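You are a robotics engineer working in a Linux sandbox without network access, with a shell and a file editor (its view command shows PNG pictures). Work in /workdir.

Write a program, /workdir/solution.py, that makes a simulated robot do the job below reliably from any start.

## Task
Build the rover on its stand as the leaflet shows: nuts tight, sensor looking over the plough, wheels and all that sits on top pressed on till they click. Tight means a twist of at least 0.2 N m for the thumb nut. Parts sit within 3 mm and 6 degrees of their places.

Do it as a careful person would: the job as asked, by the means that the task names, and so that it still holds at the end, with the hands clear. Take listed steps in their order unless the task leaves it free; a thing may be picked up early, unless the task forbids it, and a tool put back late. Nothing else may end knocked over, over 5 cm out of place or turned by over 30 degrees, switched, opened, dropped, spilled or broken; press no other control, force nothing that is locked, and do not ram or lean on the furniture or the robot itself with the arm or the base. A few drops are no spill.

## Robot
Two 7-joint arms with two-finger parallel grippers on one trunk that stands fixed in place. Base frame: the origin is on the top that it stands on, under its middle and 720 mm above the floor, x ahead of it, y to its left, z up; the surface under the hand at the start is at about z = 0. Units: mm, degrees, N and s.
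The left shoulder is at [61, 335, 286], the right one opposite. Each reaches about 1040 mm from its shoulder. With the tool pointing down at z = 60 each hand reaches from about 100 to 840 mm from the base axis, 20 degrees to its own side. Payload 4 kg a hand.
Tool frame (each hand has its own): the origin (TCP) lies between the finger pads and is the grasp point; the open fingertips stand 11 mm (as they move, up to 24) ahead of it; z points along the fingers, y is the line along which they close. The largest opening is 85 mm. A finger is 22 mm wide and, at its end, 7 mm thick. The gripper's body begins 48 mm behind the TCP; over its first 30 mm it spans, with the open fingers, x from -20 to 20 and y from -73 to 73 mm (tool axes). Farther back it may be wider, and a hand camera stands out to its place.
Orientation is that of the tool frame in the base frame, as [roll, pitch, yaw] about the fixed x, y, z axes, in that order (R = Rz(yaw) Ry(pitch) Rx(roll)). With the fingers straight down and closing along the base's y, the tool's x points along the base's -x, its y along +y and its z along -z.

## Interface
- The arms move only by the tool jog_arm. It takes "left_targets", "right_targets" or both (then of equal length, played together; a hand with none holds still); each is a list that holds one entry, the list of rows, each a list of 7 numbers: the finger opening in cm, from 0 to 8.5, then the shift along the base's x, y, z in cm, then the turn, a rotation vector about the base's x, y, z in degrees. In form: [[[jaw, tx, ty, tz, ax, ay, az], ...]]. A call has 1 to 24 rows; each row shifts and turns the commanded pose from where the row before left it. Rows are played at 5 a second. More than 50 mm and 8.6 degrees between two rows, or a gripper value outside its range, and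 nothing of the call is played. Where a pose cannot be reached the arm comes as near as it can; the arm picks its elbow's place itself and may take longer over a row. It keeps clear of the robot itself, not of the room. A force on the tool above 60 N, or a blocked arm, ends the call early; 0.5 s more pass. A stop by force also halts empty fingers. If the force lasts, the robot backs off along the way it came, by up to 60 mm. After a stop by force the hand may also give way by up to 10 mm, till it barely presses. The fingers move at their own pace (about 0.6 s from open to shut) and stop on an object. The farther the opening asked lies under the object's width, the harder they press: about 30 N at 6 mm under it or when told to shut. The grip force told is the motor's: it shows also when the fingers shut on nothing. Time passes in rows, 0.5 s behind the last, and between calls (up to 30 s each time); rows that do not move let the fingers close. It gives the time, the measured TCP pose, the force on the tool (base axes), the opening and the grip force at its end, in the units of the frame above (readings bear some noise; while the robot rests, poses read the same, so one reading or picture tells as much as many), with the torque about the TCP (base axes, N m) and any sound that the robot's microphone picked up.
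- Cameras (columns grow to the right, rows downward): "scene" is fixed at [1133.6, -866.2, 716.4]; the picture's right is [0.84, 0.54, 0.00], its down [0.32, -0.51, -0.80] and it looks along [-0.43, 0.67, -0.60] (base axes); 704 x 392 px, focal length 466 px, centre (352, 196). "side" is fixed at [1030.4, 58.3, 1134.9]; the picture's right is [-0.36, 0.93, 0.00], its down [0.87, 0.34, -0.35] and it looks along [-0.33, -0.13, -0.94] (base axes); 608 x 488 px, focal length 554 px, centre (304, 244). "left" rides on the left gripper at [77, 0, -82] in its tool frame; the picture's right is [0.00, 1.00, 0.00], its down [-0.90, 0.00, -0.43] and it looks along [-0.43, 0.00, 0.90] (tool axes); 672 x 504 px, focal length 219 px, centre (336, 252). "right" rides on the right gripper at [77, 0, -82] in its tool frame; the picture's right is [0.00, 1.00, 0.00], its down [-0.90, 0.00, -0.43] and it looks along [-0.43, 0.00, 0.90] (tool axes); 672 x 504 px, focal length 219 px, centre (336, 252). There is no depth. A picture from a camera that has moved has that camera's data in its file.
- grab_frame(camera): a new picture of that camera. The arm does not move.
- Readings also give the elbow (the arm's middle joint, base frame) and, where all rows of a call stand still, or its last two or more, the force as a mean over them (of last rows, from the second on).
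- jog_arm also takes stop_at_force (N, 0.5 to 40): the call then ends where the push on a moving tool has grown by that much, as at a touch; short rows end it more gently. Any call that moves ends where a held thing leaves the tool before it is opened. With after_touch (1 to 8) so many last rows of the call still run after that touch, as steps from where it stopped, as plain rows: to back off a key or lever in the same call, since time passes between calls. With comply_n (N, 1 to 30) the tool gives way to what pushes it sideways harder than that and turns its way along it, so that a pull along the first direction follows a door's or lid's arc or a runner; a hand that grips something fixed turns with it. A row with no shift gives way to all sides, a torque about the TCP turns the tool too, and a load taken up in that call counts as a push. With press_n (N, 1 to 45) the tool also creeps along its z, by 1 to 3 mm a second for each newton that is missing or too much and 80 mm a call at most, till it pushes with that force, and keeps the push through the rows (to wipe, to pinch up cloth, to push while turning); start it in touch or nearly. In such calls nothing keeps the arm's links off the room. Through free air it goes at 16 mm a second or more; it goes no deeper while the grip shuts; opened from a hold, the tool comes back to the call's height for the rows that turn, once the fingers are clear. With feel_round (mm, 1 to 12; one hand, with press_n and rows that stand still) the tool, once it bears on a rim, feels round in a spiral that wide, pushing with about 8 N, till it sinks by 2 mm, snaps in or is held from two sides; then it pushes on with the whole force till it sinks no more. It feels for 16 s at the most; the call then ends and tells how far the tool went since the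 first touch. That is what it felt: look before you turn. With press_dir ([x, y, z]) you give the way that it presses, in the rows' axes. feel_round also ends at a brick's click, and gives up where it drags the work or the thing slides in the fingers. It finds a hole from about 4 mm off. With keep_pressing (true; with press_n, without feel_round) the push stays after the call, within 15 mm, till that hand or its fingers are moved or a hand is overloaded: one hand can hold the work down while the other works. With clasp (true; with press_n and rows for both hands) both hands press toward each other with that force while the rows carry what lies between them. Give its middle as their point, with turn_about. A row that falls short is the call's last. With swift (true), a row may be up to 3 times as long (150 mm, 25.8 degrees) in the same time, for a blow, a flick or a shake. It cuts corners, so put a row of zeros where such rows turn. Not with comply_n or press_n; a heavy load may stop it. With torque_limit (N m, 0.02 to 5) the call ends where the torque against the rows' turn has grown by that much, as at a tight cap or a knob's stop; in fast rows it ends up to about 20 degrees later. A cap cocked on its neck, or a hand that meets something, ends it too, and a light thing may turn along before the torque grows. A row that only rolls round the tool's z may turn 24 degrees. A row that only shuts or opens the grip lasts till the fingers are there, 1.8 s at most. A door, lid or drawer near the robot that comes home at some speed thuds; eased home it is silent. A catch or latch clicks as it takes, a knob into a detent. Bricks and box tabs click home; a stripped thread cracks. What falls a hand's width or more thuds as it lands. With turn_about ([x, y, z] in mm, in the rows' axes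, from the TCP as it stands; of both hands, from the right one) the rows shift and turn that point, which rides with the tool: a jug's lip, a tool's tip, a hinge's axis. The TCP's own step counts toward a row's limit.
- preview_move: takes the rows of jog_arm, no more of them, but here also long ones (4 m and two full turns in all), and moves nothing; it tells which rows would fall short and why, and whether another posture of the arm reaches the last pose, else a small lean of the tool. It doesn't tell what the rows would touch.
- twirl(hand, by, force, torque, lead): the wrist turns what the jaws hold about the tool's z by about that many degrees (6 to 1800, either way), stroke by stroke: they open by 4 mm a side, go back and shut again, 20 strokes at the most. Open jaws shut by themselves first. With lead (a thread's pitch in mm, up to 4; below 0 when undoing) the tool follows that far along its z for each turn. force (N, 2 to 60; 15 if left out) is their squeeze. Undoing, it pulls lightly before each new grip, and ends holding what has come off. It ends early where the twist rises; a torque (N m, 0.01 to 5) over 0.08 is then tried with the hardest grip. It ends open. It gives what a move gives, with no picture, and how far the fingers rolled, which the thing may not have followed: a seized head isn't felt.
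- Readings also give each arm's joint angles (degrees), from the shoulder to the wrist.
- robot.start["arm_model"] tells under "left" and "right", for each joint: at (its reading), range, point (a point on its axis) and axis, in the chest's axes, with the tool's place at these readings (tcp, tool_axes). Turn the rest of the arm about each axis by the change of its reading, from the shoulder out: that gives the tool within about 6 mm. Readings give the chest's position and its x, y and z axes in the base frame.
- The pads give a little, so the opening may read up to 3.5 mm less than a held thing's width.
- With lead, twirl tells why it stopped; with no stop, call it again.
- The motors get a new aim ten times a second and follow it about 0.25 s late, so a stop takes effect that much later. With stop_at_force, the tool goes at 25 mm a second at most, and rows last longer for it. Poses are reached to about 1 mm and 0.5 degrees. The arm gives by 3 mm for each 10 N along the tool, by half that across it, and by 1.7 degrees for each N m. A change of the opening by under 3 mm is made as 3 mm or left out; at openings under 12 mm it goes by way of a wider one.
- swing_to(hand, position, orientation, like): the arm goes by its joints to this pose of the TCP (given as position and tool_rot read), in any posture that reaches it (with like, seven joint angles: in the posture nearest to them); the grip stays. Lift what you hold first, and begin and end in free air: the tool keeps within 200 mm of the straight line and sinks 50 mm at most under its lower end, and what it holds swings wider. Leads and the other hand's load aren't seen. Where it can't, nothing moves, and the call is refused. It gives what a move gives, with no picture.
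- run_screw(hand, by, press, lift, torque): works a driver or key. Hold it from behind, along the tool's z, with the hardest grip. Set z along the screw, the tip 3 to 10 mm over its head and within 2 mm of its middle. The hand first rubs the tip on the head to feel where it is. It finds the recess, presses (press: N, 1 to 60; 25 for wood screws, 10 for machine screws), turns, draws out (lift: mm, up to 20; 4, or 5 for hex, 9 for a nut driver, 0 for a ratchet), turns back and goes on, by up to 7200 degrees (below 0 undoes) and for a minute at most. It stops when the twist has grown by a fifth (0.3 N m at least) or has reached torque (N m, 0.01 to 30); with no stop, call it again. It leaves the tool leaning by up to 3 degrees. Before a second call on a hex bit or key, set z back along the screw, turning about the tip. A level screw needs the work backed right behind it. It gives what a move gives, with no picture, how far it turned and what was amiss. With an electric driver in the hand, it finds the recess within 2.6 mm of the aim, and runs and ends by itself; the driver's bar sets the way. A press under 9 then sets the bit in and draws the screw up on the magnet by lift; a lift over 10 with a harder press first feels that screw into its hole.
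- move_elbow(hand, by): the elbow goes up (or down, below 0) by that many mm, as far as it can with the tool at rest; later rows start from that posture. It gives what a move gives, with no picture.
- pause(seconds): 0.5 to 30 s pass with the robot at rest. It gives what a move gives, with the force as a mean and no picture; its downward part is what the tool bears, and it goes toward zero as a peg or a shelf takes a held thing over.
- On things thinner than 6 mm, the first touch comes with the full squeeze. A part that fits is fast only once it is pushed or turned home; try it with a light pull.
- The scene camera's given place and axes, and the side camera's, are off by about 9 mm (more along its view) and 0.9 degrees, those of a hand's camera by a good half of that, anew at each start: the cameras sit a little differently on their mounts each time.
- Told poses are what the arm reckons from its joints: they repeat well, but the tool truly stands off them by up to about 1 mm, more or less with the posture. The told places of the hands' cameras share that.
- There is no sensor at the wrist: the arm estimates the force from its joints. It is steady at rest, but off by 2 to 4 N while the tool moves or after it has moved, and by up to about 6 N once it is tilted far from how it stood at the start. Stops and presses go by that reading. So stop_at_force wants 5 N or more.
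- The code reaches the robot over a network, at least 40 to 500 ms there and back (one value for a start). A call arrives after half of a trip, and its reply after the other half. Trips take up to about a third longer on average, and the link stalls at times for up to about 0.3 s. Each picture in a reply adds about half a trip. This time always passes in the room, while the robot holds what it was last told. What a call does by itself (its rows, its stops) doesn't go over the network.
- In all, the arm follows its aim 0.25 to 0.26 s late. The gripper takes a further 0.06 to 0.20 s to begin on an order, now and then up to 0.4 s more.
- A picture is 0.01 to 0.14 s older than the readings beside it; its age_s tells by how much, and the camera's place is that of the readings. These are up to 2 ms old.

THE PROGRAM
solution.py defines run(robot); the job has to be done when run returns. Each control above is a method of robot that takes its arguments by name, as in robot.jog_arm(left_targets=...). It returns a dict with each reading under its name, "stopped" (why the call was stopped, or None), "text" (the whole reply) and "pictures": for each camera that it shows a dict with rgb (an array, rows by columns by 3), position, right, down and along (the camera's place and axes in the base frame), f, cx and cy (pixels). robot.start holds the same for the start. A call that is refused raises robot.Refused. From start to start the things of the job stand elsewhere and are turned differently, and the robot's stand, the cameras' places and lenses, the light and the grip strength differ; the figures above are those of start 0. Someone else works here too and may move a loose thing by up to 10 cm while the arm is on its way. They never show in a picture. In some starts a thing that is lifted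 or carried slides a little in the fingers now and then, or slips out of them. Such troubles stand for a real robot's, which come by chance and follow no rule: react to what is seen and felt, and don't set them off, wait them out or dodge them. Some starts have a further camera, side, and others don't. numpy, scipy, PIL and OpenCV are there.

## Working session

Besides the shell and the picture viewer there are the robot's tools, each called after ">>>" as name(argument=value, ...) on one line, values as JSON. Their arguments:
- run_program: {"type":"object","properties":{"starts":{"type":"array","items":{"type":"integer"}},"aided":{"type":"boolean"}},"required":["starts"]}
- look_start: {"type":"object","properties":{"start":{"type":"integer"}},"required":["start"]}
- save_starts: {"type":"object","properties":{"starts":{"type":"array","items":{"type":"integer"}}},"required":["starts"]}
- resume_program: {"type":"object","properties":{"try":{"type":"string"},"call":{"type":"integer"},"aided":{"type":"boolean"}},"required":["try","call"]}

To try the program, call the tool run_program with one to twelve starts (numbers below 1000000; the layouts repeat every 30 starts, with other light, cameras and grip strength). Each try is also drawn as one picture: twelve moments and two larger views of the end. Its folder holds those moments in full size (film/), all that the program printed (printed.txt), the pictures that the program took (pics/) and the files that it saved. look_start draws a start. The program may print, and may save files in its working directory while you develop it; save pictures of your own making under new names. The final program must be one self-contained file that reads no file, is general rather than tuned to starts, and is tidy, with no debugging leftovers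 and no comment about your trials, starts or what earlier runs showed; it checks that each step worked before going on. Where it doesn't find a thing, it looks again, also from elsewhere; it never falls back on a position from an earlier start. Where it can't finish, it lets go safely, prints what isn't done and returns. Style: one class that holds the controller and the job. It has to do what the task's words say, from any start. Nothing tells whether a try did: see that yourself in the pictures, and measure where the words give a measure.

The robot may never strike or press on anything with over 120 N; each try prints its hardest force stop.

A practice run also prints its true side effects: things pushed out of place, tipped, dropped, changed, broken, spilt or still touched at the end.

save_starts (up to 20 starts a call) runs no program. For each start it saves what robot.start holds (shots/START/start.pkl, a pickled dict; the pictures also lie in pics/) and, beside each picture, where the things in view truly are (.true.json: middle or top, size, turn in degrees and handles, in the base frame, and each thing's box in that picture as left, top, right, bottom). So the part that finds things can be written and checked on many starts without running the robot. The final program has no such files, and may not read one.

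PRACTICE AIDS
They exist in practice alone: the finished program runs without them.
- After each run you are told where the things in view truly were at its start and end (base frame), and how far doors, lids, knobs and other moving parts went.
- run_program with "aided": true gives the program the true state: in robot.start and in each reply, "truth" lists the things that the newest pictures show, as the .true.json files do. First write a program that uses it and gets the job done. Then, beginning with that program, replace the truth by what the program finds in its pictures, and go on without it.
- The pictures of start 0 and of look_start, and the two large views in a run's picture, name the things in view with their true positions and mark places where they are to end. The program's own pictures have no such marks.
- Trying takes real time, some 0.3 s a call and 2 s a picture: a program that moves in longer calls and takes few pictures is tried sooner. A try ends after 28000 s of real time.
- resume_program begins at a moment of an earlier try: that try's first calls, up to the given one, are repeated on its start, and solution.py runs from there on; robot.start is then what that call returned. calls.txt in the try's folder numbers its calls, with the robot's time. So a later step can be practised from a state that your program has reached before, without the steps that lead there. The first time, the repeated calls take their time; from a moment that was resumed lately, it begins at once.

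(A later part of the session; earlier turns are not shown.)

```bash
cd /workdir; cat src/s6_job.py
```

```text
# --------------------------------------------------------------------------------------- job

# Where a hand looks from: x, y outward from the chassis, z and yaw.
SURVEY = [(470, 380, 230, 20), (560, 170, 240, 50), (660, 20, 220, 90), (740, 170, 220, 135),
          (640, 340, 240, 170), (480, 400, 230, 110)]
EASIEST_FIRST = ("battery", "deck", "controller", "clamp", "wheel", "mast", "sensor", "motor",
                 "nut", "plough")


class RoverBuilder:
    """The controller and the job. A step that goes wrong raises RuntimeError."""

    def __init__(self, robot):
        self.robot, self.state = robot, robot.start
        self.hand, self.opening = "right", WIDE
        self.mounts = {hand: np.eye(4) for hand in HANDS}
        self.chassis = self.load = self.bare = None
        self.fixtures, self.loose, self.built = [], [], []
        self.rover = SHAPES["chassis"]
        self.clicked = False

    # ---- moving

    def call(self, control, **arguments):
        """Runs a control, notes a click or the loss of the load, and gives why it stopped."""
        try:
            self.state = getattr(self.robot, control)(**arguments)
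        except self.robot.Refused as refusal:
            raise RuntimeError(f"{control} was refused: {refusal}") from refusal
        self.clicked |= any(sound in str(self.state.get("heard")) for sound in ("snap", "click"))
        if self.load and self.reading("width") < 0.4 * self.load.width:
            lost, self.load = self.load, None
            lost.thing.pose, lost.thing.lost = self.tool() @ lost.frame, True
            raise RuntimeError(f"the {lost.thing.kind} slipped out of the fingers")
        return self.state["stopped"]

    def reading(self, name, hand=None):
        return np.array(self.state[f"{hand or self.hand}_{name}"], float)

    def tool(self, hand=None):
        roll, pitch, yaw = self.reading("tool_rot", hand)
        return pose(self.reading("position", hand), z=yaw, y=pitch, x=roll)

    def play(self, step, count, **options):
        row = [self.opening / 10, *map(float, step)]
        for done in range(0, count, 24):
            rows = {f"{self.hand}_targets": [[row] * min(24, count - done)]}
            if self.call("jog_arm", **rows, **options):
                break
        return self.state["stopped"]

    def jog(self, goal, pace=30, **options):
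        """Moves the tool in a straight line, by so many mm a row; gives why it stopped early."""
        tool = self.tool()
        shift, turn = goal[:3, 3] - tool[:3, 3], turn_of(goal @ inv(tool))
        count = int(max(norm(shift) / pace, norm(turn) / 5)) + 1
        return self.play(np.r_[shift / 10, turn] / count, count, **options)

    def move(self, goal, **options):
        if self.jog(goal, **options):
            raise RuntimeError(f"the {self.hand} hand met something on its way")

    def ease(self, goal):
        """Moves slowly, feeling for anything in the way."""
        self.move(goal, pace=4.5, stop_at_force=9)

    def settle(self, goal):
        for _ in range(3):
            error = inv(self.tool()) @ goal
            if norm(error[:3, 3]) > 0.25 or norm(turn_of(error)) > 0.4:
                self.move(goal, pace=10)

    def open_to(self, opening, shift=0):
        self.opening = float(min(opening, WIDE))
        self.play(np.r_[self.tool()[:3, 1] * shift / 10, 0, 0, 0], 1)

    def press(self, way, force, **options):
        return self.play(np.zeros(6), 6, press_n=force, press_dir=way.tolist(), **options)

    def things(self, but=()):
        every = ([self.chassis] if self.chassis else []) + self.fixtures + self.built + self.loose
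        return [t for t in every if not t.lost and all(t is not other for other in but)]

    def raised(self, tool, height):
        """A tool pose lifted to a height at least, and drawn in as far as the arm needs."""
        tool = shifted(tool, max(0, height - tool[2, 3]) * UP)
        wrist = wrist_of(self.hand, tool)
        excess = norm(wrist[:2]) - np.sqrt(723 ** 2 - wrist[2] ** 2)
        return shifted(tool, -max(excess, 0) * unit(wrist * [1, 1, 0]))

    def swing_margin(self, room, first, last):
        """By how much arm, hand and load clear everything between two postures."""
        bodies, margins = [(gripper(round(float(self.reading("width")))), np.eye(4))], []
        if self.load:
            bodies.append((SHAPES[self.load.thing.kind], self.load.frame))
        for joints in np.linspace(first, last, int(max(abs(last - first)) / 3) + 2):
            points, tool = arm_of(self.hand, joints)
            margins.append(arm_margin(room, self.hand, points))
            for shape, frame in bodies:
                margins += [gap_to(shape, carry(inv(tool @ frame), room.cloud), 25) - 20,
                            carry(tool @ frame, shape.corners)[:, 2].min() - 75]
        return min(margins)

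    def travel(self, goal):
        """Swings the hand to a pose, rising first as far as the things on the way demand."""
        room, routes = room_of(self.things([self.load and self.load.thing])), []
        idle = OTHER[self.hand]
        room.arms[idle] = arm_of(idle, self.reading("joint angles", idle))[0]
        now, usual = self.reading("joint angles"), joints_for(self.hand, self.tool())
        for height in (0, 120, 150, 180, 220, 270, 330, 400):
            ends = [self.raised(frame, height) for frame in (self.tool(), goal)]
            first, last = (joints_for(self.hand, frame) for frame in ends)
            if last is not None:
                first = now if first is None or usual is None or max(abs(first - usual)) > 60 \
                    else now + first - usual
                margin = self.swing_margin(room, first, last)
                routes.append(Record(ends=ends, joints=last, cost=round(-margin)))
                if margin >= 0:
                    break
        route = cheapest(routes)
        if not route:
            raise RuntimeError(f"the {self.hand} hand can't get there")
        if norm(route.ends[0] - self.tool()) > 1:
            self.move(route.ends[0])
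        angles = Rotation.from_matrix(goal[:3, :3]).as_euler("xyz", degrees=True)
        if self.call("swing_to", hand=self.hand, position=route.ends[1][:3, 3].tolist(),
                     orientation=angles.tolist(), like=route.joints.tolist()):
            raise RuntimeError(f"the {self.hand} arm was stopped in its swing")
        return route.ends[1]

    def use(self, hand):
        """Goes on with this hand, once the other is out of its way."""
        if hand != self.hand:
            self.park()
            self.hand = hand

    def park(self):
        self.travel(parking(self.hand))
        if self.opening < WIDE:
            self.open_to(WIDE)

    # ---- looking

    def look(self):
        picture = self.robot.grab_frame(camera=self.hand)["pictures"][self.hand]
        return view_of(picture, self.mounts[self.hand], self.tool(), float(self.reading("width")))

    def look_from(self, spots):
        """Views from those of some places and yaws that the hand reaches, leaning if it must."""
        room, views = room_of(self.things()), []
        for at, yaw in spots:
            outward = unit(np.cross(at - shoulder_of(self.hand), UP))
            for lean in range(0, 41, 10):
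                tool = turned(pointing_down(at, yaw), lean * outward)
                joints = joints_for(self.hand, tool)
                if joints is not None and self.swing_margin(room, joints, joints) >= 0:
                    self.travel(tool)
                    views.append(self.look())
                    break
        return views

    def survey(self, middle, rise):
        """Each hand's views of its half of the table."""
        views = {}
        for hand in (self.hand, OTHER[self.hand]):
            self.use(hand)
            side = HANDS[hand]
            views[hand] = self.look_from([((x - rise, middle + side * y, z + rise), side * yaw)
                                          for x, y, z, yaw in SURVEY])
        return views

    def take_stock(self):
        """Finds the chassis, calibrates the hand cameras on it and finds all other things."""
        views = [view_of(picture, np.eye(4), self.tool(name), WIDE) if name in HANDS
                 else view_of(picture) for name, picture in self.state["pictures"].items()]
        rough = find_chassis(views)
        self.use(OTHER[self.hand])
        for rise in (0, 25, -15):
            seen = self.survey(0 if rough is None else rough[1, 3], rise)
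            rough, views = find_chassis(seen["left"] + seen["right"]), []
            if rough is None:
                continue
            mounts = {hand: mount_error(self.rover, rough, nearest_views(own, rough[:3, 3], 6))
                      for hand, own in seen.items()}
            if all(mount is not None for mount in mounts.values()):
                break
        else:
            raise RuntimeError("the chassis wasn't found")
        self.mounts = mounts
        views = [altered(v, pose=v.told @ mounts[hand]) for hand in HANDS for v in seen[hand]]
        showing = nearest_views(views, rough[:3, 3], 10)
        self.chassis = best_of(sighting("chassis", rough @ turn, showing, (9, 9, 0, 0, 0, 4))
                               for turn in turns("z", 2))
        views = [without(view, [self.chassis]) for view in views]
        middle = self.chassis.pose[:3, 3]
        self.fixtures = find_leaflet(views, self.chassis)
        views = [without(view, self.fixtures) for view in views]
        space = colour_space(views, middle, (400, 680))
        self.bare = Record(low=space.low, cells=space.bare)
        for kind in EASIEST_FIRST:
            self.loose += search(kind, attitudes(kind), space, views, self.things(),
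                                 len(PARTS[kind].seats))
        others = [t for t in self.things() if t.kind != "plough"]
        self.fixtures += search("plough rack", [turns("z", 48)], space, views, others, 1,
                                (5, 5, 0, 0, 0, 6))
        for thing in self.loose:
            if thing.kind in ("motor", "wheel", "mast") and thing.pose[2, 2] > 0.95:
                heading = np.degrees(np.arctan2(-thing.pose[0, 1], thing.pose[1, 1]))
                self.fixtures.append(altered(thing, kind=f"{thing.kind} rack",
                                             pose=pose(thing.pose[:3, 3] * [1, 1, 0], z=heading)))

    def missing(self, kind):
        return len(PARTS[kind].seats) - sum(thing.kind == kind for thing in self.things())

    def review(self, views, middle, reach):
        """Checks the loose parts within reach of a point, and searches there for missing ones."""
        solid = [t for t in self.things(self.loose) if "rack" not in t.kind]
        views = [without(view, solid) for view in views]
        for thing in self.loose:
            showing = nearest_views(views, middle_of(thing))
            if showing and not thing.lost and all(abs(middle_of(thing) - middle)[:2] < reach):
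                showing = [altered(view, screens=self.neighbours(thing)) for view in showing]
                seen = sighting(thing.kind, thing.pose, showing, (3, 3, 1, 2, 2, 4))
                thing.pose, thing.lost = seen.pose, seen.match < FAIR
        kinds = [kind for kind in EASIEST_FIRST if self.missing(kind)]
        space = kinds and colour_space(views, middle, np.add(reach, 80))
        for kind in kinds:
            known = [t for t in self.things() if "rack" not in t.kind]
            found = search(kind, attitudes(kind), space, views, known, self.missing(kind))
            self.loose += [thing for thing in found if thing.match > FAIR]
        self.loose = [t for t in self.loose if not t.lost or self.missing(t.kind)]

    def neighbours(self, thing):
        return [t for t in self.things([thing]) if "rack" not in t.kind
                and norm(middle_of(t) - middle_of(thing)) < SHAPES[t.kind].radius + 90]

    def look_around(self, point, height):
        if norm((point - shoulder_of(self.hand))[:2]) > 720:
            self.use("left" if point[1] > 0 else "right")
        self.open_to(WIDE)
        side = HANDS[self.hand]
        return self.look_from([((max(point[0] + x, 420), point[1] + side * y, height), side * yaw)
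                               for x, y, yaw in ((-70, -10, 90), (60, -10, 120), (0, 110, 150))])

    def recover_missing(self, kind):
        """Looks for missing parts where they were last, then all over the table."""
        for thing in [t for t in self.loose if t.lost and t.kind == kind]:
            point = middle_of(thing) * [1, 1, 0]
            self.review(self.look_around(point, 190), point, (150, 150))
        middle = self.chassis.pose[:3, 3]
        for rise in (0, 30):
            if self.missing(kind):
                seen = self.survey(middle[1], rise)
                self.review(seen["left"] + seen["right"], middle, (330, 600))

    def measure_load(self, view):
        """Finds how the load sits in the fingers, also where it has slid."""
        load, tool = self.load, self.tool()
        kind, frame = load.thing.kind, tool @ load.frame
        seen = sighting(kind, frame, [view], (2, 1, 1, 0.7, 2, 0.7), axes=tool,
                        reaches=(4, 2.5, 2, 1.5))
        slid = sighting(kind, frame, [view], (9, 1, 9, 1, 14, 1), axes=tool,
                        reaches=(16, 6, 2.5, 2, 1.5))
        if slid.match > seen.match + 0.06:
            seen = slid
        load.frame, load.thing.pose = inv(tool) @ seen.pose, seen.pose

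    def measure_seat(self, goal):
        """Where a pose on the chassis lies for this hand, by one picture of load and rover."""
        view = self.look()
        self.measure_load(altered(view, screens=[self.chassis] + self.built))
        frame, share = fit(self.rover, self.chassis.pose, [without(view, [self.load.thing], 2)],
                           (3, 3, 2, 0.5, 0.5, 1.2), (7, 2.5, 2, 1.5))
        return frame @ inv(self.chassis.pose) @ goal if share > DOUBTFUL else goal

    # ---- handling

    def pick(self, plan):
        """Looks at a part from close by, grips it and lifts it."""
        thing, grip = plan.thing, plan.grip
        self.use(plan.hand)
        hover = thing.pose @ grip.frame @ pose(-HOVER * UP)
        self.travel(hover)
        self.opening = WIDE
        self.move(hover)
        view = altered(self.look(), screens=self.neighbours(thing))
        seen = sighting(thing.kind, thing.pose, [view], (4, 4, 0.3, 0.5, 0.5, 5))
        if seen.match < FAIR:
            thing.lost = True
            raise RuntimeError(f"the {thing.kind} isn't where it was")
        thing.pose = levelled(seen.pose)
        goal = thing.pose @ grip.frame @ pose((0, plan.take.shift, 0))
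        self.opening = float(plan.take.opening)
        self.move(goal @ pose(-(HOVER - 10) * UP))
        thing.lost = True
        self.ease(goal)
        self.settle(goal)
        self.open_to(0, -plan.take.shift)
        self.play(np.zeros(6), 1)
        width = float(self.reading("width"))
        if abs(width - grip.width) > 3:
            self.open_to(max(width + 8, plan.take.opening))
            raise RuntimeError(f"the fingers missed the {thing.kind}")
        thing.lost = False
        self.load = Record(thing=thing, frame=inv(grip.frame), width=width)
        self.move(shifted(self.tool(), 25 * UP), pace=8)
        self.move(shifted(self.tool(), (HOVER - 25) * UP))

    def tool_for(self, frame):
        """The tool pose that puts the load at a pose."""
        return frame @ inv(self.load.frame)

    def let_go(self, fingers):
        self.load = None
        self.open_to(fingers.opening, fingers.shift)
        self.move(self.tool() @ pose(-HOVER * UP), pace=15)

    def insert(self, plan):
        """Brings the load into its seat and presses it home."""
        traits = PARTS[plan.thing.kind]
        way = (self.chassis.pose @ plan.seat)[:3, :3] @ traits.way
        ahead = -(traits.entry + 5) * way
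        self.travel(self.tool_for(shifted(plan.goal, ahead + 40 * UP)))
        for _ in range(4):
            goal = self.measure_seat(plan.goal)
            entry = self.tool_for(shifted(goal, ahead))
            self.move(shifted(entry, max(0, min(40, self.tool()[2, 3] - entry[2, 3])) * UP))
            self.ease(entry)
            goal = self.measure_seat(plan.goal)
            self.settle(self.tool_for(shifted(goal, ahead)))
            self.clicked = False
            self.jog(self.tool_for(shifted(goal, 2 * way)), pace=2, stop_at_force=6)
            if traits.clicks or (goal - self.tool() @ self.load.frame)[:3, 3] @ way > 1.5 + traits.slack:
                self.press(way, 25 if traits.clicks else 10, feel_round=3)
            goal = self.measure_seat(plan.goal)
            if norm((goal - self.load.thing.pose)[:3, 3]) < 3 + traits.slack:
                if traits.clicks and not self.clicked:
                    self.press(way, 35)
                return goal
            self.move(shifted(self.tool(), ahead), pace=8)
        raise RuntimeError(f"the {plan.thing.kind} doesn't go into its seat")

    def tighten(self, stud):
        """Runs the nut down its stud till the twist shows that it is tight."""
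        self.open_to(38)
        tool = self.tool()
        upright = turned(tool, np.degrees(np.cross(tool[:3, 2], -UP)))
        self.settle(shifted(upright, (stud - tool[:3, 3]) * [1, 1, 0]))
        for _ in range(6):
            stopped = self.call("twirl", hand=self.hand, by=720, force=20, torque=0.35, lead=1)
            if "torque asked" in str(stopped):
                return
        raise RuntimeError("the nut doesn't get tight")

    def mount(self, plan):
        thing = plan.thing
        self.pick(plan)
        goal = self.insert(plan)
        self.load, thing.lost = None, True
        if thing.kind == "nut":
            self.tighten(goal[:3, 3])
        self.let_go(plan.put)
        self.open_to(WIDE)
        view = altered(self.look(), screens=[self.chassis] + self.built)
        seen = sighting(thing.kind, goal, [view], (2, 2, 2, 3, 3, 3), reaches=(4, 2.5, 2, 1.5))
        self.loose = [t for t in self.loose if t is not thing]
        self.built.append(altered(seen, pose=plan.goal, seat=plan.seat, clicked=self.clicked))
        self.rover = shape_of(self.rover.prisms + [
            altered(p, corners=carry(inv(self.chassis.pose) @ plan.goal, p.corners))
            for p in SHAPES[thing.kind].prisms], 8)

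    def set_down(self, plan):
        """Puts the load down on the table."""
        thing = self.load.thing
        self.travel(self.tool_for(shifted(plan.goal, HOVER * UP)))
        self.measure_load(self.look())
        self.ease(self.tool_for(shifted(plan.goal, 10 * UP)))
        self.jog(self.tool_for(shifted(plan.goal, -2 * UP)), pace=2, stop_at_force=5)
        thing.pose = plan.goal
        self.let_go(plan.put)

    # ---- choosing

    def free_seats(self, kind):
        return [s for s in PARTS[kind].seats if not any(np.allclose(s, t.seat) for t in self.built)]

    def in_the_way(self, thing, seat):
        """The loose parts that lie where a part has to pass into its seat."""
        traits, goal = PARTS[thing.kind], self.chassis.pose @ seat
        frames = [shifted(goal @ pose(-traits.way * back), up * UP)
                  for back in (0, 10, traits.entry + 5) for up in (0, 20)]
        return [t for t in self.loose
                if t is not thing and not t.lost and crowds(t, thing.kind, frames, 4)]

    def plan_mount(self, thing, room, limit=60):
        best = None
        for seat in self.free_seats(thing.kind):
            if not any(t is other for t in self.in_the_way(thing, seat) for other in room.things):
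                plan = plan_move(room, thing, self.chassis.pose @ seat,
                                 4 if thing.kind == "nut" else STEEPEST, limit)
                if plan:
                    best, limit = altered(plan, seat=seat), plan.cost
        return best

    def free_spots(self, thing):
        """Bare places on the table with room for a part, the handiest first."""
        cloud, spots = room_of(self.things([thing])).cloud[::3, :2], []
        rover = inv(self.chassis.pose)
        for x, y in product(range(420, 761, 20), range(-480, 481, 20)):
            spot = np.array([x, y + self.chassis.pose[1, 3], 0])
            room = min(norm(cloud - spot[:2], axis=1).min(),
                       max(abs(carry(rover, spot)) - [130, 105, 0])) - SHAPES[thing.kind].radius
            far = max(norm((spot - shoulder_of(hand))[:2]) for hand in HANDS)
            if room > -0.4 * SHAPES[thing.kind].radius:
                spots.append((max(far, 660) + 5 * max(30 - room, 0), spot))
        chosen = []
        for _, spot in sorted(spots, key=lambda pair: pair[0]):
            if len(chosen) < 6 and all(norm(spot - other) > 90 for other in chosen):
                chosen.append(spot)
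        return chosen

    def plan_relay(self, thing, onward):
        """A way to move a part to a free spot; if onward, to one from which it can be mounted."""
        shape, room, best = SHAPES[thing.kind], room_of(self.things([thing])), None
        for spot in self.free_spots(thing):
            for heading in turns("z", 8):
                goal = resting(shape, heading)
                goal = shifted(goal, (spot - carry(goal, shape.middle)) * [1, 1, 0])
                if any(crowds(other, thing.kind, [goal], 12) for other in room.things):
                    continue
                limit = best.cost if best else 60
                plan = plan_move(room, thing, goal, limit=limit)
                if plan and onward:
                    then = self.plan_mount(altered(thing, pose=goal), room, limit - plan.cost)
                    plan = then and altered(plan, cost=plan.cost + then.cost)
                best = plan or best
            if best and best.cost < 20:
                break
        return best and altered(best, seat=None)

    def next_move(self, kind):
        """The move that mounts a part of this kind, or one that makes that possible."""
        parts = [t for t in self.loose if t.kind == kind and not t.lost]
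        direct = cheapest(self.plan_mount(t, room_of(self.things([t]))) for t in parts)
        if direct:
            return direct
        for thing in parts:
            blocking = min((self.in_the_way(thing, s) for s in self.free_seats(kind)), key=len)
            plan = self.plan_relay(blocking[0] if blocking else thing, not blocking)
            if plan:
                return plan
        raise RuntimeError(f"no way was found to bring a {kind} to its seat")

    # ---- the steps

    def back_off(self):
        """After a mishap: puts down what the hand holds and lifts it clear."""
        self.jog(self.raised(self.tool(), self.tool()[2, 3] + 50), pace=10)

    def build(self):
        self.take_stock()
        for kind in PARTS:
            for _ in range(len(PARTS[kind].seats) + 6):
                if not self.free_seats(kind):
                    break
                try:
                    if self.missing(kind):
                        self.recover_missing(kind)
                    plan = self.next_move(kind)
                    if plan.seat is None:
                        self.pick(plan)
                        self.set_down(plan)
                    else:
                        self.mount(plan)
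                except RuntimeError as mishap:
                    print(f"{kind}: {mishap}")
                    if self.load:
                        return
                    self.back_off()


def run(robot):
    RoverBuilder(robot).build()
```

```bash
cd /workdir; cat src/s3_vision.py; cat src/s4_search.py
```

```text
# ------------------------------------------------------------------------------------ vision


def view_of(picture, mount=np.eye(4), tool=None, opening=None):
    """A picture with its camera's pose; a hand camera's fingers are marked as blind."""
    told = pose(picture["position"])
    axes = np.transpose([picture[name] for name in ("right", "down", "along")])
    told[:3, :3] = Rotation.from_matrix(axes).as_matrix()
    image = cv2.GaussianBlur(np.asarray(picture["rgb"], "f4"), (0, 0), 0.6)
    view = Record(image=image, told=told, pose=told @ mount, focal=picture["f"],
                  centre=np.array([picture["cx"], picture["cy"]]) - 0.5,
                  open=np.ones(image.shape[:2], "u1"), screens=[], tints=[])
    if tool is not None:
        blot(view, view.open, gripper(round(opening)).prisms[2:], tool, 2)
    bench = np.array(list(product(range(300, 900, 10), range(-600, 600, 10), [0])))
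    pixels = project(view, bench)
    wood = sample(image, pixels[sample(view.open, pixels) > 0])
    wood = wood[(wood[:, 0] > wood[:, 1]) & (wood[:, 1] > 1.1 * wood[:, 2])]
    view.wood = np.median(wood if len(wood) > 20 else image.reshape(-1, 3), 0)
    return view


def project(view, points):
    seen = (points - view.pose[:3, 3]) @ view.pose[:3, :3]
    return view.focal * seen[..., :2] / np.maximum(seen[..., 2:], 1) + view.centre


def sample(image, pixels):
    """The picture's values at any array of places; zero outside of it."""
    flat = pixels.reshape(-1, 2).astype("f4")
    grid = np.pad(flat, ((0, 512 - len(flat) % 512), (0, 0))).reshape(-1, 512, 2)
    values = cv2.remap(image, grid, None, cv2.INTER_LINEAR).reshape(-1, *image.shape[2:])
    return values[:len(flat)].reshape(pixels.shape[:-1] + image.shape[2:])


def blot(view, mask, prisms, frame, border):
    """Clears the part of a mask that some prisms cover."""
    for p in prisms:
        outline = cv2.convexHull(project(view, carry(frame, p.corners)).round().astype("i4"))
        cv2.fillConvexPoly(mask, outline, 0)
        if border:
            cv2.polylines(mask, [outline], True, 0, 2 * border)


def without(view, things, border=1):
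    """The view, blind also where these things stand."""
    mask = view.open.copy()
    for thing in things:
        blot(view, mask, SHAPES[thing.kind].prisms, thing.pose, border)
    return altered(view, open=mask)


def in_sight(view, shape, frame, points):
    """Which points of a shape are hidden neither by itself nor by the view's screens."""
    shown = sample(view.open, project(view, carry(frame, points))) > 0
    for screen, place in [(shape, frame)] + [(SHAPES[s.kind], s.pose) for s in view.screens]:
        shown[shown] = ~hidden_by(screen, carry(inv(place), view.pose[:3, 3]),
                                  carry(inv(place) @ frame, points[shown]))
    return shown


def outline_of(shape, frame, view):
    """Points on the edges that the view shows of a shape, and the edges' directions."""
    eye = carry(inv(frame), view.pose[:3, 3])
    facing = (shape.planes[:, :3] @ eye + shape.planes[:, 3] > 0)[shape.between]
    edges = np.flatnonzero((facing[:, 0] != facing[:, 1]) | (facing[:, 0] & shape.sharp))
    ends = np.cumsum(norm(shape.runs[edges], axis=1))
    marks = np.arange(0.5, ends[-1], max(1.5, ends[-1] / 1200))
    index = np.searchsorted(ends, marks)
    directions = unit(shape.runs[edges[index]])
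    points = (shape.starts + shape.runs)[edges[index]] - (ends[index] - marks)[:, None] * directions
    shown = in_sight(view, shape, frame, points)
    return points[shown], directions[shown]


def match_edges(view, frame, points, directions, reach):
    """For points on a shape's edges, where the picture has an edge within reach (pixels)."""
    pixels = project(view, carry(frame, points))
    along = unit(project(view, carry(frame, points + 0.1 * directions)) - pixels)
    across = along[:, ::-1] * [1, -1]
    steps = np.arange(-reach - 1, reach + 1.01, 0.5)
    lines = pixels[:, None] + steps[:, None] * across[:, None]
    left, middle, right = (sample(view.image, lines + k * along[:, None]) / view.wood
                           for k in (-1, 0, 1))
    profile = (left + middle + right) / 3
    slope = norm(profile[:, 2:] - profile[:, :-2], axis=2)
    before, peak, after = slope[:, :-2], slope[:, 1:-1], slope[:, 2:]
    is_edge = (peak >= before) & (peak > after) & (peak > norm(left - right, axis=2)[:, 2:-2])
    is_edge &= sample(view.open, lines[:, 2:-2]) > 0
    merit = is_edge * np.sqrt(peak) * np.exp(-(steps[2:-2] / reach) ** 2)
    best = np.arange(len(points)), merit.argmax(1)
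    bend = np.minimum(before - 2 * peak + after, -1e-6)
    offsets = steps[2:-2][best[1]] + (is_edge * 0.25 * (before - after) / bend)[best]
    return Record(view=view, points=points, across=across, offsets=offsets,
                  strength=np.sqrt(np.minimum(peak, 0.4)),
                  pixels=pixels + offsets[:, None] * across,
                  weights=is_edge[best] * np.clip((peak[best] - 0.03) / 0.1, 0, 1))


def misses(match, frame, view=None):
    """By how many pixels the edges of a shape at this pose miss the picture's."""
    pixels = project(view or match.view, carry(frame, match.points))
    return ((pixels - match.pixels) * match.across).sum(1)


def best_step(matches, slopes, freedom):
    """Of many steps within the freedom, the one that lays a shape's edges on the strongest."""
    strength = np.vstack([m.strength for m in matches])
    picks, width = np.arange(0, len(strength), len(strength) // 700 + 1), strength.shape[1]
    rng, steps = np.random.default_rng(0), np.zeros((1, 6))
    for spread in (1, 0.4, 0.15):
        jumps = rng.uniform(-spread, spread, (900, 6)) * freedom
        steps = np.vstack([steps, np.resize(steps, (900, 6)) + jumps])
        columns = np.round(2 * steps @ slopes[:, picks]).astype(int) + width // 2
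        merits = strength[picks, columns.clip(0, width - 1)] * (columns >= 0) * (columns < width)
        steps = steps[np.argsort(-merits.sum(1))[:15]]
    return steps[0]


def fit(shape, frame, views, freedom, reaches=(9, 2.5, 2, 1.5), axes=np.eye(4)):
    """Moves a shape till its edges meet the pictures'; gives its pose and the share that do.

    freedom is how far it may be off along and about the axes.
    """
    pivot = axes.copy()
    pivot[:3, 3] = carry(frame, shape.middle)
    rest, step, stiffness = inv(pivot) @ frame, np.zeros(6), 4 / (np.square(freedom) + 1e-6)
    for reach in reaches:
        matches = [match_edges(v, frame, *outline_of(shape, frame, v), reach) for v in views]
        weights = np.concatenate([m.weights for m in matches])
        trials = [pivot @ motion(step + nudge) @ rest for nudge in 0.01 * np.eye(7, 6)]
        errors = np.array([np.concatenate([misses(m, t) for m in matches]) for t in trials])
        slopes = (errors[:6] - errors[6]) * 100
        change = best_step(matches, slopes, freedom) if reach > 5 else np.zeros(6)
        for scale in () if reach > 5 else (reach, reach / 2, reach / 3):
            weighted = slopes * weights / (1 + ((errors[6] + change @ slopes) / scale) ** 2) ** 2
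            change = -np.linalg.solve(weighted @ slopes.T + np.diag(stiffness),
                                      weighted @ errors[6] + stiffness * step)
        step += change
        frame = pivot @ motion(step) @ rest
    met = np.minimum(3 * weights, 1) * np.exp(-((errors[6] + change @ slopes) / 0.9) ** 2)
    return frame, met.sum() / (len(met) + 10)


def ramp(value, zero, one):
    return np.clip((value - zero) / (one - zero), 0, 1)


def tints_of(view):
    """For each pixel, how much it looks like each colour, with the table's wood as reference."""
    if not view.tints:
        r, g, b = cv2.split(np.log((view.image + 6) / (view.wood + 6)))
        light, red, blue = (r + g + b) / 3, r - g, b - g
        plain = ramp(red, 0.25, 0.12) * ramp(red, -0.5, -0.35) * ramp(blue, 0.7, 0.55)
        grey = plain * ramp(blue - red, 0.08, 0.22)
        black = plain * ramp(light - 0.4 * grey, -0.55, -0.9) * ramp(blue, -0.3, -0.05)
        view.tints.append(np.uint8(255 * np.dstack([
            np.maximum(black, ramp(light, -1.2, -1.8)), grey * ramp(light, -0.9, -0.5),
            ramp(blue, 0.35, 0.6), ramp(red, 0.15, 0.35) * ramp(blue + 0.5 * red, 0, 0.2),
            ramp(red, -0.2, -0.35) * ramp(blue, 0.35, 0.2),
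            ramp(blue - 0.25 * light, -0.1, -0.3) * ramp(abs(red), 0.3, 0.2),
            np.maximum(grey, ramp(abs(light), 0.2, 0.5)), np.ones_like(light)])))
    return view.tints[0]


CELL, CEILING = 3.0, 129
DOUBTFUL, FAIR, SURE = 0.25, 0.33, 0.42


def colour_space(views, middle, reach):
    """For each cell over a piece of the table, how much the views agree on each colour there."""
    low = np.r_[middle[:2] - reach, 0]
    counts = (np.r_[2 * (middle - low)[:2], CEILING] / CELL).astype(int)
    layers, shares = [], np.zeros((*counts[::-1], 8), "u1")
    for view in views:
        rows, columns = np.indices(view.open.shape)
        rays = unit(np.dstack([columns - view.centre[0], rows - view.centre[1],
                               np.full(rows.shape, view.focal)]))
        steepness = np.maximum(-rays @ view.pose[2, :3], 0) * min(1, 300 / view.pose[2, 3])
        lens = np.c_[np.eye(3, 2) * view.focal, [*view.centre, 1]]
        weighted = tints_of(view) * (view.open * steepness ** 2).astype("f4")[..., None]
        layers.append((lens @ (inv(view.pose) @ pose(low))[:3] * [CELL, CELL, CELL, 1],
                       [half.astype("u1") for half in np.dsplit(weighted, 2)]))
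    for level in range(counts[2]):
        sums = np.zeros((2, counts[1], counts[0], 4), "f4")
        for (camera, halves), k in product(layers, range(2)):
            plane = np.c_[camera[:, :2], camera[:, 2] * level + camera[:, 3]]
            sums[k] += cv2.warpPerspective(halves[k], plane, counts[:2].tolist(),
                                           flags=cv2.INTER_LINEAR | cv2.WARP_INVERSE_MAP)
        shares[level] = np.dstack(sums * (255 / (sums[1, :, :, 3:] + 25)))
    bare = (shares[0, :, :, :METAL].max(2) < 100) & (shares[0, :, :, ANY] > 80)
    table = np.zeros_like(bare)
    rows, columns = (np.flatnonzero(bare.mean(axis) > 0.1) for axis in (1, 0))
    if len(rows) and len(columns):
        table[rows[0]:rows[-1], columns[0]:columns[-1]] = True
    return Record(shares=shares, low=low, counts=counts, bare=bare, table=table)


def pattern_of(shape, frame):
    """Points that should and that shouldn't show a shape's colours from above, with weights."""
    upward = shape.normals @ frame[2, :3]
    chance = np.clip(upward + 0.35, 0, 1) * (shape.colours != ANY)
    chance *= carry(frame, shape.points)[:, 2] < CEILING
    chance /= np.sqrt(np.bincount(shape.colours, chance) + 1e-9)[shape.colours]
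    picks = np.searchsorted(np.cumsum(chance), np.arange(1, 131) * 0.618034 % 1 * chance.sum())
    outside = shape.points[picks] + 8 * shape.normals[picks]
    outside += 3 * unit(outside - shape.middle)
    free = distance_to(shape, outside) > 5
    points = np.vstack([shape.points[picks] - shape.normals[picks], outside[free]])
    weights = np.r_[np.full(130, 1 / 130), np.full(free.sum(), -0.7 / free.sum())]
    return carry(frame, points), shape.colours[np.r_[picks, picks[free]]], weights


def likely_poses(shape, space, frames, count):
    """Slides the shape over the table in each of these attitudes; gives the best matches."""
    nx, ny, nz = space.counts
    strides, shares, found = np.array([8, 8 * nx, 8 * nx * ny]), space.shares.ravel(), []
    colours = np.setdiff1d(shape.colours, [ANY, METAL])
    coloured = np.max([space.shares[..., c].max(0) for c in colours], 0) > 90
    rows, columns = np.nonzero(cv2.dilate(coloured.astype("u1"), np.ones((7, 7))) * space.table)
    for frame in frames:
        frame = pose(-carry(frame, shape.middle) * [1, 1, 0]) @ frame
        points, colours, weights = pattern_of(shape, frame)
        cells = np.round(points / CELL).astype(int)
        cells[:, 2] = np.clip(cells[:, 2], 0, nz - 1)
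        (x0, y0, _), (x1, y1, _) = -cells.min(0), space.counts - cells.max(0)
        inside = (columns >= x0) & (columns < x1) & (rows >= y0) & (rows < y1)
        places, offsets = (8 * (rows * nx + columns))[inside], cells @ strides + colours
        few = np.r_[:14, 130:140]
        places = places[np.argsort(-weights[few] @ shares[offsets[few, None] + places])[:1200]]
        merits = weights @ shares[offsets[:, None] + places] / 255
        shifts = space.low + CELL * np.c_[places // 8 % nx, places // 8 // nx, 0 * places]
        for _ in range(count if len(places) else 0):
            best = merits.argmax()
            found.append((merits[best], pose(shifts[best]) @ frame))
            merits[norm(shifts - shifts[best], axis=1) < 25] = -1
    return found


def colour_match(shape, frame, views):
    """The share of a shape's visible skin that has its colour in the views."""
    picks = np.flatnonzero(shape.colours != ANY)[::len(shape.points) // 400]
    right, shown = np.zeros(ANY), np.zeros(ANY)
    for view in views:
        seen = in_sight(view, shape, frame, shape.points[picks])
        tints = sample(tints_of(view), project(view, carry(frame, shape.points[picks])))
        tints = tints[np.arange(len(picks)), shape.colours[picks]] / 255
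        right += np.bincount(shape.colours[picks], seen * tints, ANY)
        shown += np.bincount(shape.colours[picks], seen, ANY)
    return (right / np.sqrt(shown + 1)).sum() / (np.sqrt(shown).sum() + 1)


def middle_of(thing):
    return carry(thing.pose, SHAPES[thing.kind].middle)


def resting(shape, attitude, lift=0):
    return pose((0, 0, lift - carry(attitude, shape.corners)[:, 2].min())) @ attitude


def overlap(thing, other):
    """The share of a thing that lies inside another."""
    own, others = SHAPES[thing.kind], SHAPES[other.kind]
    if norm(middle_of(thing) - middle_of(other)) > own.radius + others.radius:
        return 0
    return np.mean(distance_to(others, carry(inv(other.pose) @ thing.pose, own.cloud)) < 1)


def nearest_views(views, point, count=4):
    showing = [v for v in views if sample(v.open, project(v, point[None]))[0]]
    return sorted(showing, key=lambda v: norm(v.pose[:3, 3] - point))[:count]


def sighting(kind, frame, views, freedom, **options):
    """A thing as it is measured near a likely pose, with how well it matches (0 to 1)."""
    frame, edges = fit(SHAPES[kind], frame, views, freedom, **options)
    colours = colour_match(SHAPES[kind], frame, views)
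    return Record(kind=kind, pose=frame, match=edges * min(1, 0.2 + 1.2 * colours), lost=False)


def best_of(sightings):
    return max(sightings, key=lambda thing: thing.match)


def levelled(frame):
    """The pose, with an axis that is all but upright set upright."""
    axis = frame[:3, abs(frame[2, :3]).argmax()]
    lean = np.degrees(np.cross(axis * np.sign(axis[2]), UP))
    return turned(frame, lean) if norm(lean) < 4 else frame


def twist_between(kind, one, other):
    """The angle between two poses of a thing, given the turns that leave its look the same."""
    alike = PARTS[kind].alike if kind in PARTS and not PARTS[kind].marked else np.eye(4)[None]
    traces = np.trace((inv(one) @ other @ alike)[:, :3, :3], axis1=1, axis2=2)
    return np.degrees(np.arccos(np.clip((traces.max() - 1) / 2, -1, 1)))


@lru_cache(maxsize=None)
def attitudes(kind):
    """For each way in which a part can lie on the table or in its rack, its possible headings."""
    shape, rests, groups = SHAPES[kind], PARTS[kind].rests, []
    headings = turns("z", 12 if shape.radius < 25 else 24 if shape.radius < 60 else 48)
    upright = [resting(shape, np.eye(4), lift) for lift in sorted({0, PARTS[kind].racked})]
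    for rest in upright + [resting(shape, attitude) for attitude in rests]:
        repeats = sum(twist_between(kind, rest, heading @ rest) < 1 for heading in headings)
        groups.append([heading @ rest for heading in headings[:len(headings) // repeats]])
    return groups


def clashes(thing, others):
    return any(overlap(thing, other) + overlap(other, thing) > 0.25 for other in others)


def search(kind, groups, space, views, known, count=1, freedom=(5, 5, 1, 2, 2, 9)):
    """Finds up to so many things of a kind that aren't among the known ones."""
    def near(things, reach):
        return [t for t in things if norm(middle_of(t) - middle_of(guess)) < reach]

    shape, tried, found, places = SHAPES[kind], [], [], 0
    guesses = [Record(kind=kind, pose=frame, merit=merit, rest=rest)
               for rest, frames in enumerate(groups)
               for merit, frame in likely_poses(shape, space, frames, count + 2) if merit > 0.08]
    for guess in sorted(guesses, key=lambda g: -g.merit):
        around = near(tried, shape.radius)
        rivals = [t for t in around if t.rest == guess.rest]
        if around:
            share, most = (0.6, 4) if best_of(around).match > SURE else (0.5, 9)
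            worth = guess.merit > share * around[0].merit and len(rivals) < most and all(
                twist_between(kind, t.pose, guess.pose) > 600 / shape.radius
                for t in near(rivals, 10))
        else:
            worth = places < 2 * count + 5 and sum(t.match > SURE for t in found) < count
        if not worth or clashes(guess, known):
            continue
        showing = nearest_views(views, middle_of(guess))
        if showing:
            places += not around
            tried.append(altered(guess, **vars(sighting(kind, guess.pose, showing, freedom))))
            found = []
            for thing in sorted(tried, key=lambda t: -t.match):
                if thing.match > DOUBTFUL and not clashes(thing, known + found):
                    found.append(thing)
    return [altered(thing, pose=levelled(thing.pose)) for thing in found[:count]]


def mount_error(shape, frame, views):
    """How a hand camera sits off its told place, from several views of one standing thing."""
    def placed(x):
        return frame @ pose((x[6], x[7], 0), z=x[8])

    def mounted(view, x):
        return altered(view, pose=view.told @ motion(x))

    def errors(x):
        return np.concatenate([m.weights * misses(m, placed(x), mounted(m.view, x))
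                               for m in matches] + [x[:6] * [1, 1, 0.5, 9, 9, 9]])

    x = np.zeros(9)
    for freedom, reach in (((14, 14, 14, 0.7, 0.7, 4), 14), ((8, 8, 6, 0.5, 0.5, 2), 9),
                           ((3, 3, 3, 0.3, 0.3, 1), 3)):
        fits = [(view, *fit(shape, placed(x), [view], freedom, (reach, 3, 2, 1.5)))
                for view in views]
        bar = max([0.25] + [0.65 * share for _, _, share in fits])
        matches = [match_edges(view, seen, *outline_of(shape, seen, view), 1.5)
                   for view, seen, share in fits if share > bar]
        x = least_squares(errors, x, loss="soft_l1").x
        views = [mounted(view, x) for view in views]
    return motion(x) if len(matches) >= 4 else None


def find_chassis(views):
    """Roughly where the chassis stands, by its colours alone."""
    space = colour_space(views, np.array([600, 0, 0]), (330, 600))
    guesses = likely_poses(SHAPES["chassis"], space, turns("z", 90), 1)
    return max(guesses, key=lambda guess: guess[0])[1] if guesses else None


def find_leaflet(views, chassis):
    """The leaflet's easel behind the chassis, in a list."""
    shape = SHAPES["leaflet"]
    space = altered(colour_space(views, chassis.pose[:3, 3] - [270, 0, 0], (250, 400)), table=1)
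    guesses = likely_poses(shape, space, [pose(z=angle) for angle in range(-30, 31, 3)], 1)
    rough = [sighting("leaflet", frame, views, (12, 12, 0, 0, 0, 4))
             for _, frame in sorted(guesses, key=lambda guess: -guess[0])[:5]]
    slid = [sighting("leaflet", best_of(rough).pose @ pose((0, y, 0)), views, (6, 12, 0, 0, 0, 2))
            for y in range(-160, 161, 20) if rough]
    return sorted(slid, key=lambda t: -t.match * colour_match(shape, t.pose, views) ** 2)[:1]
```

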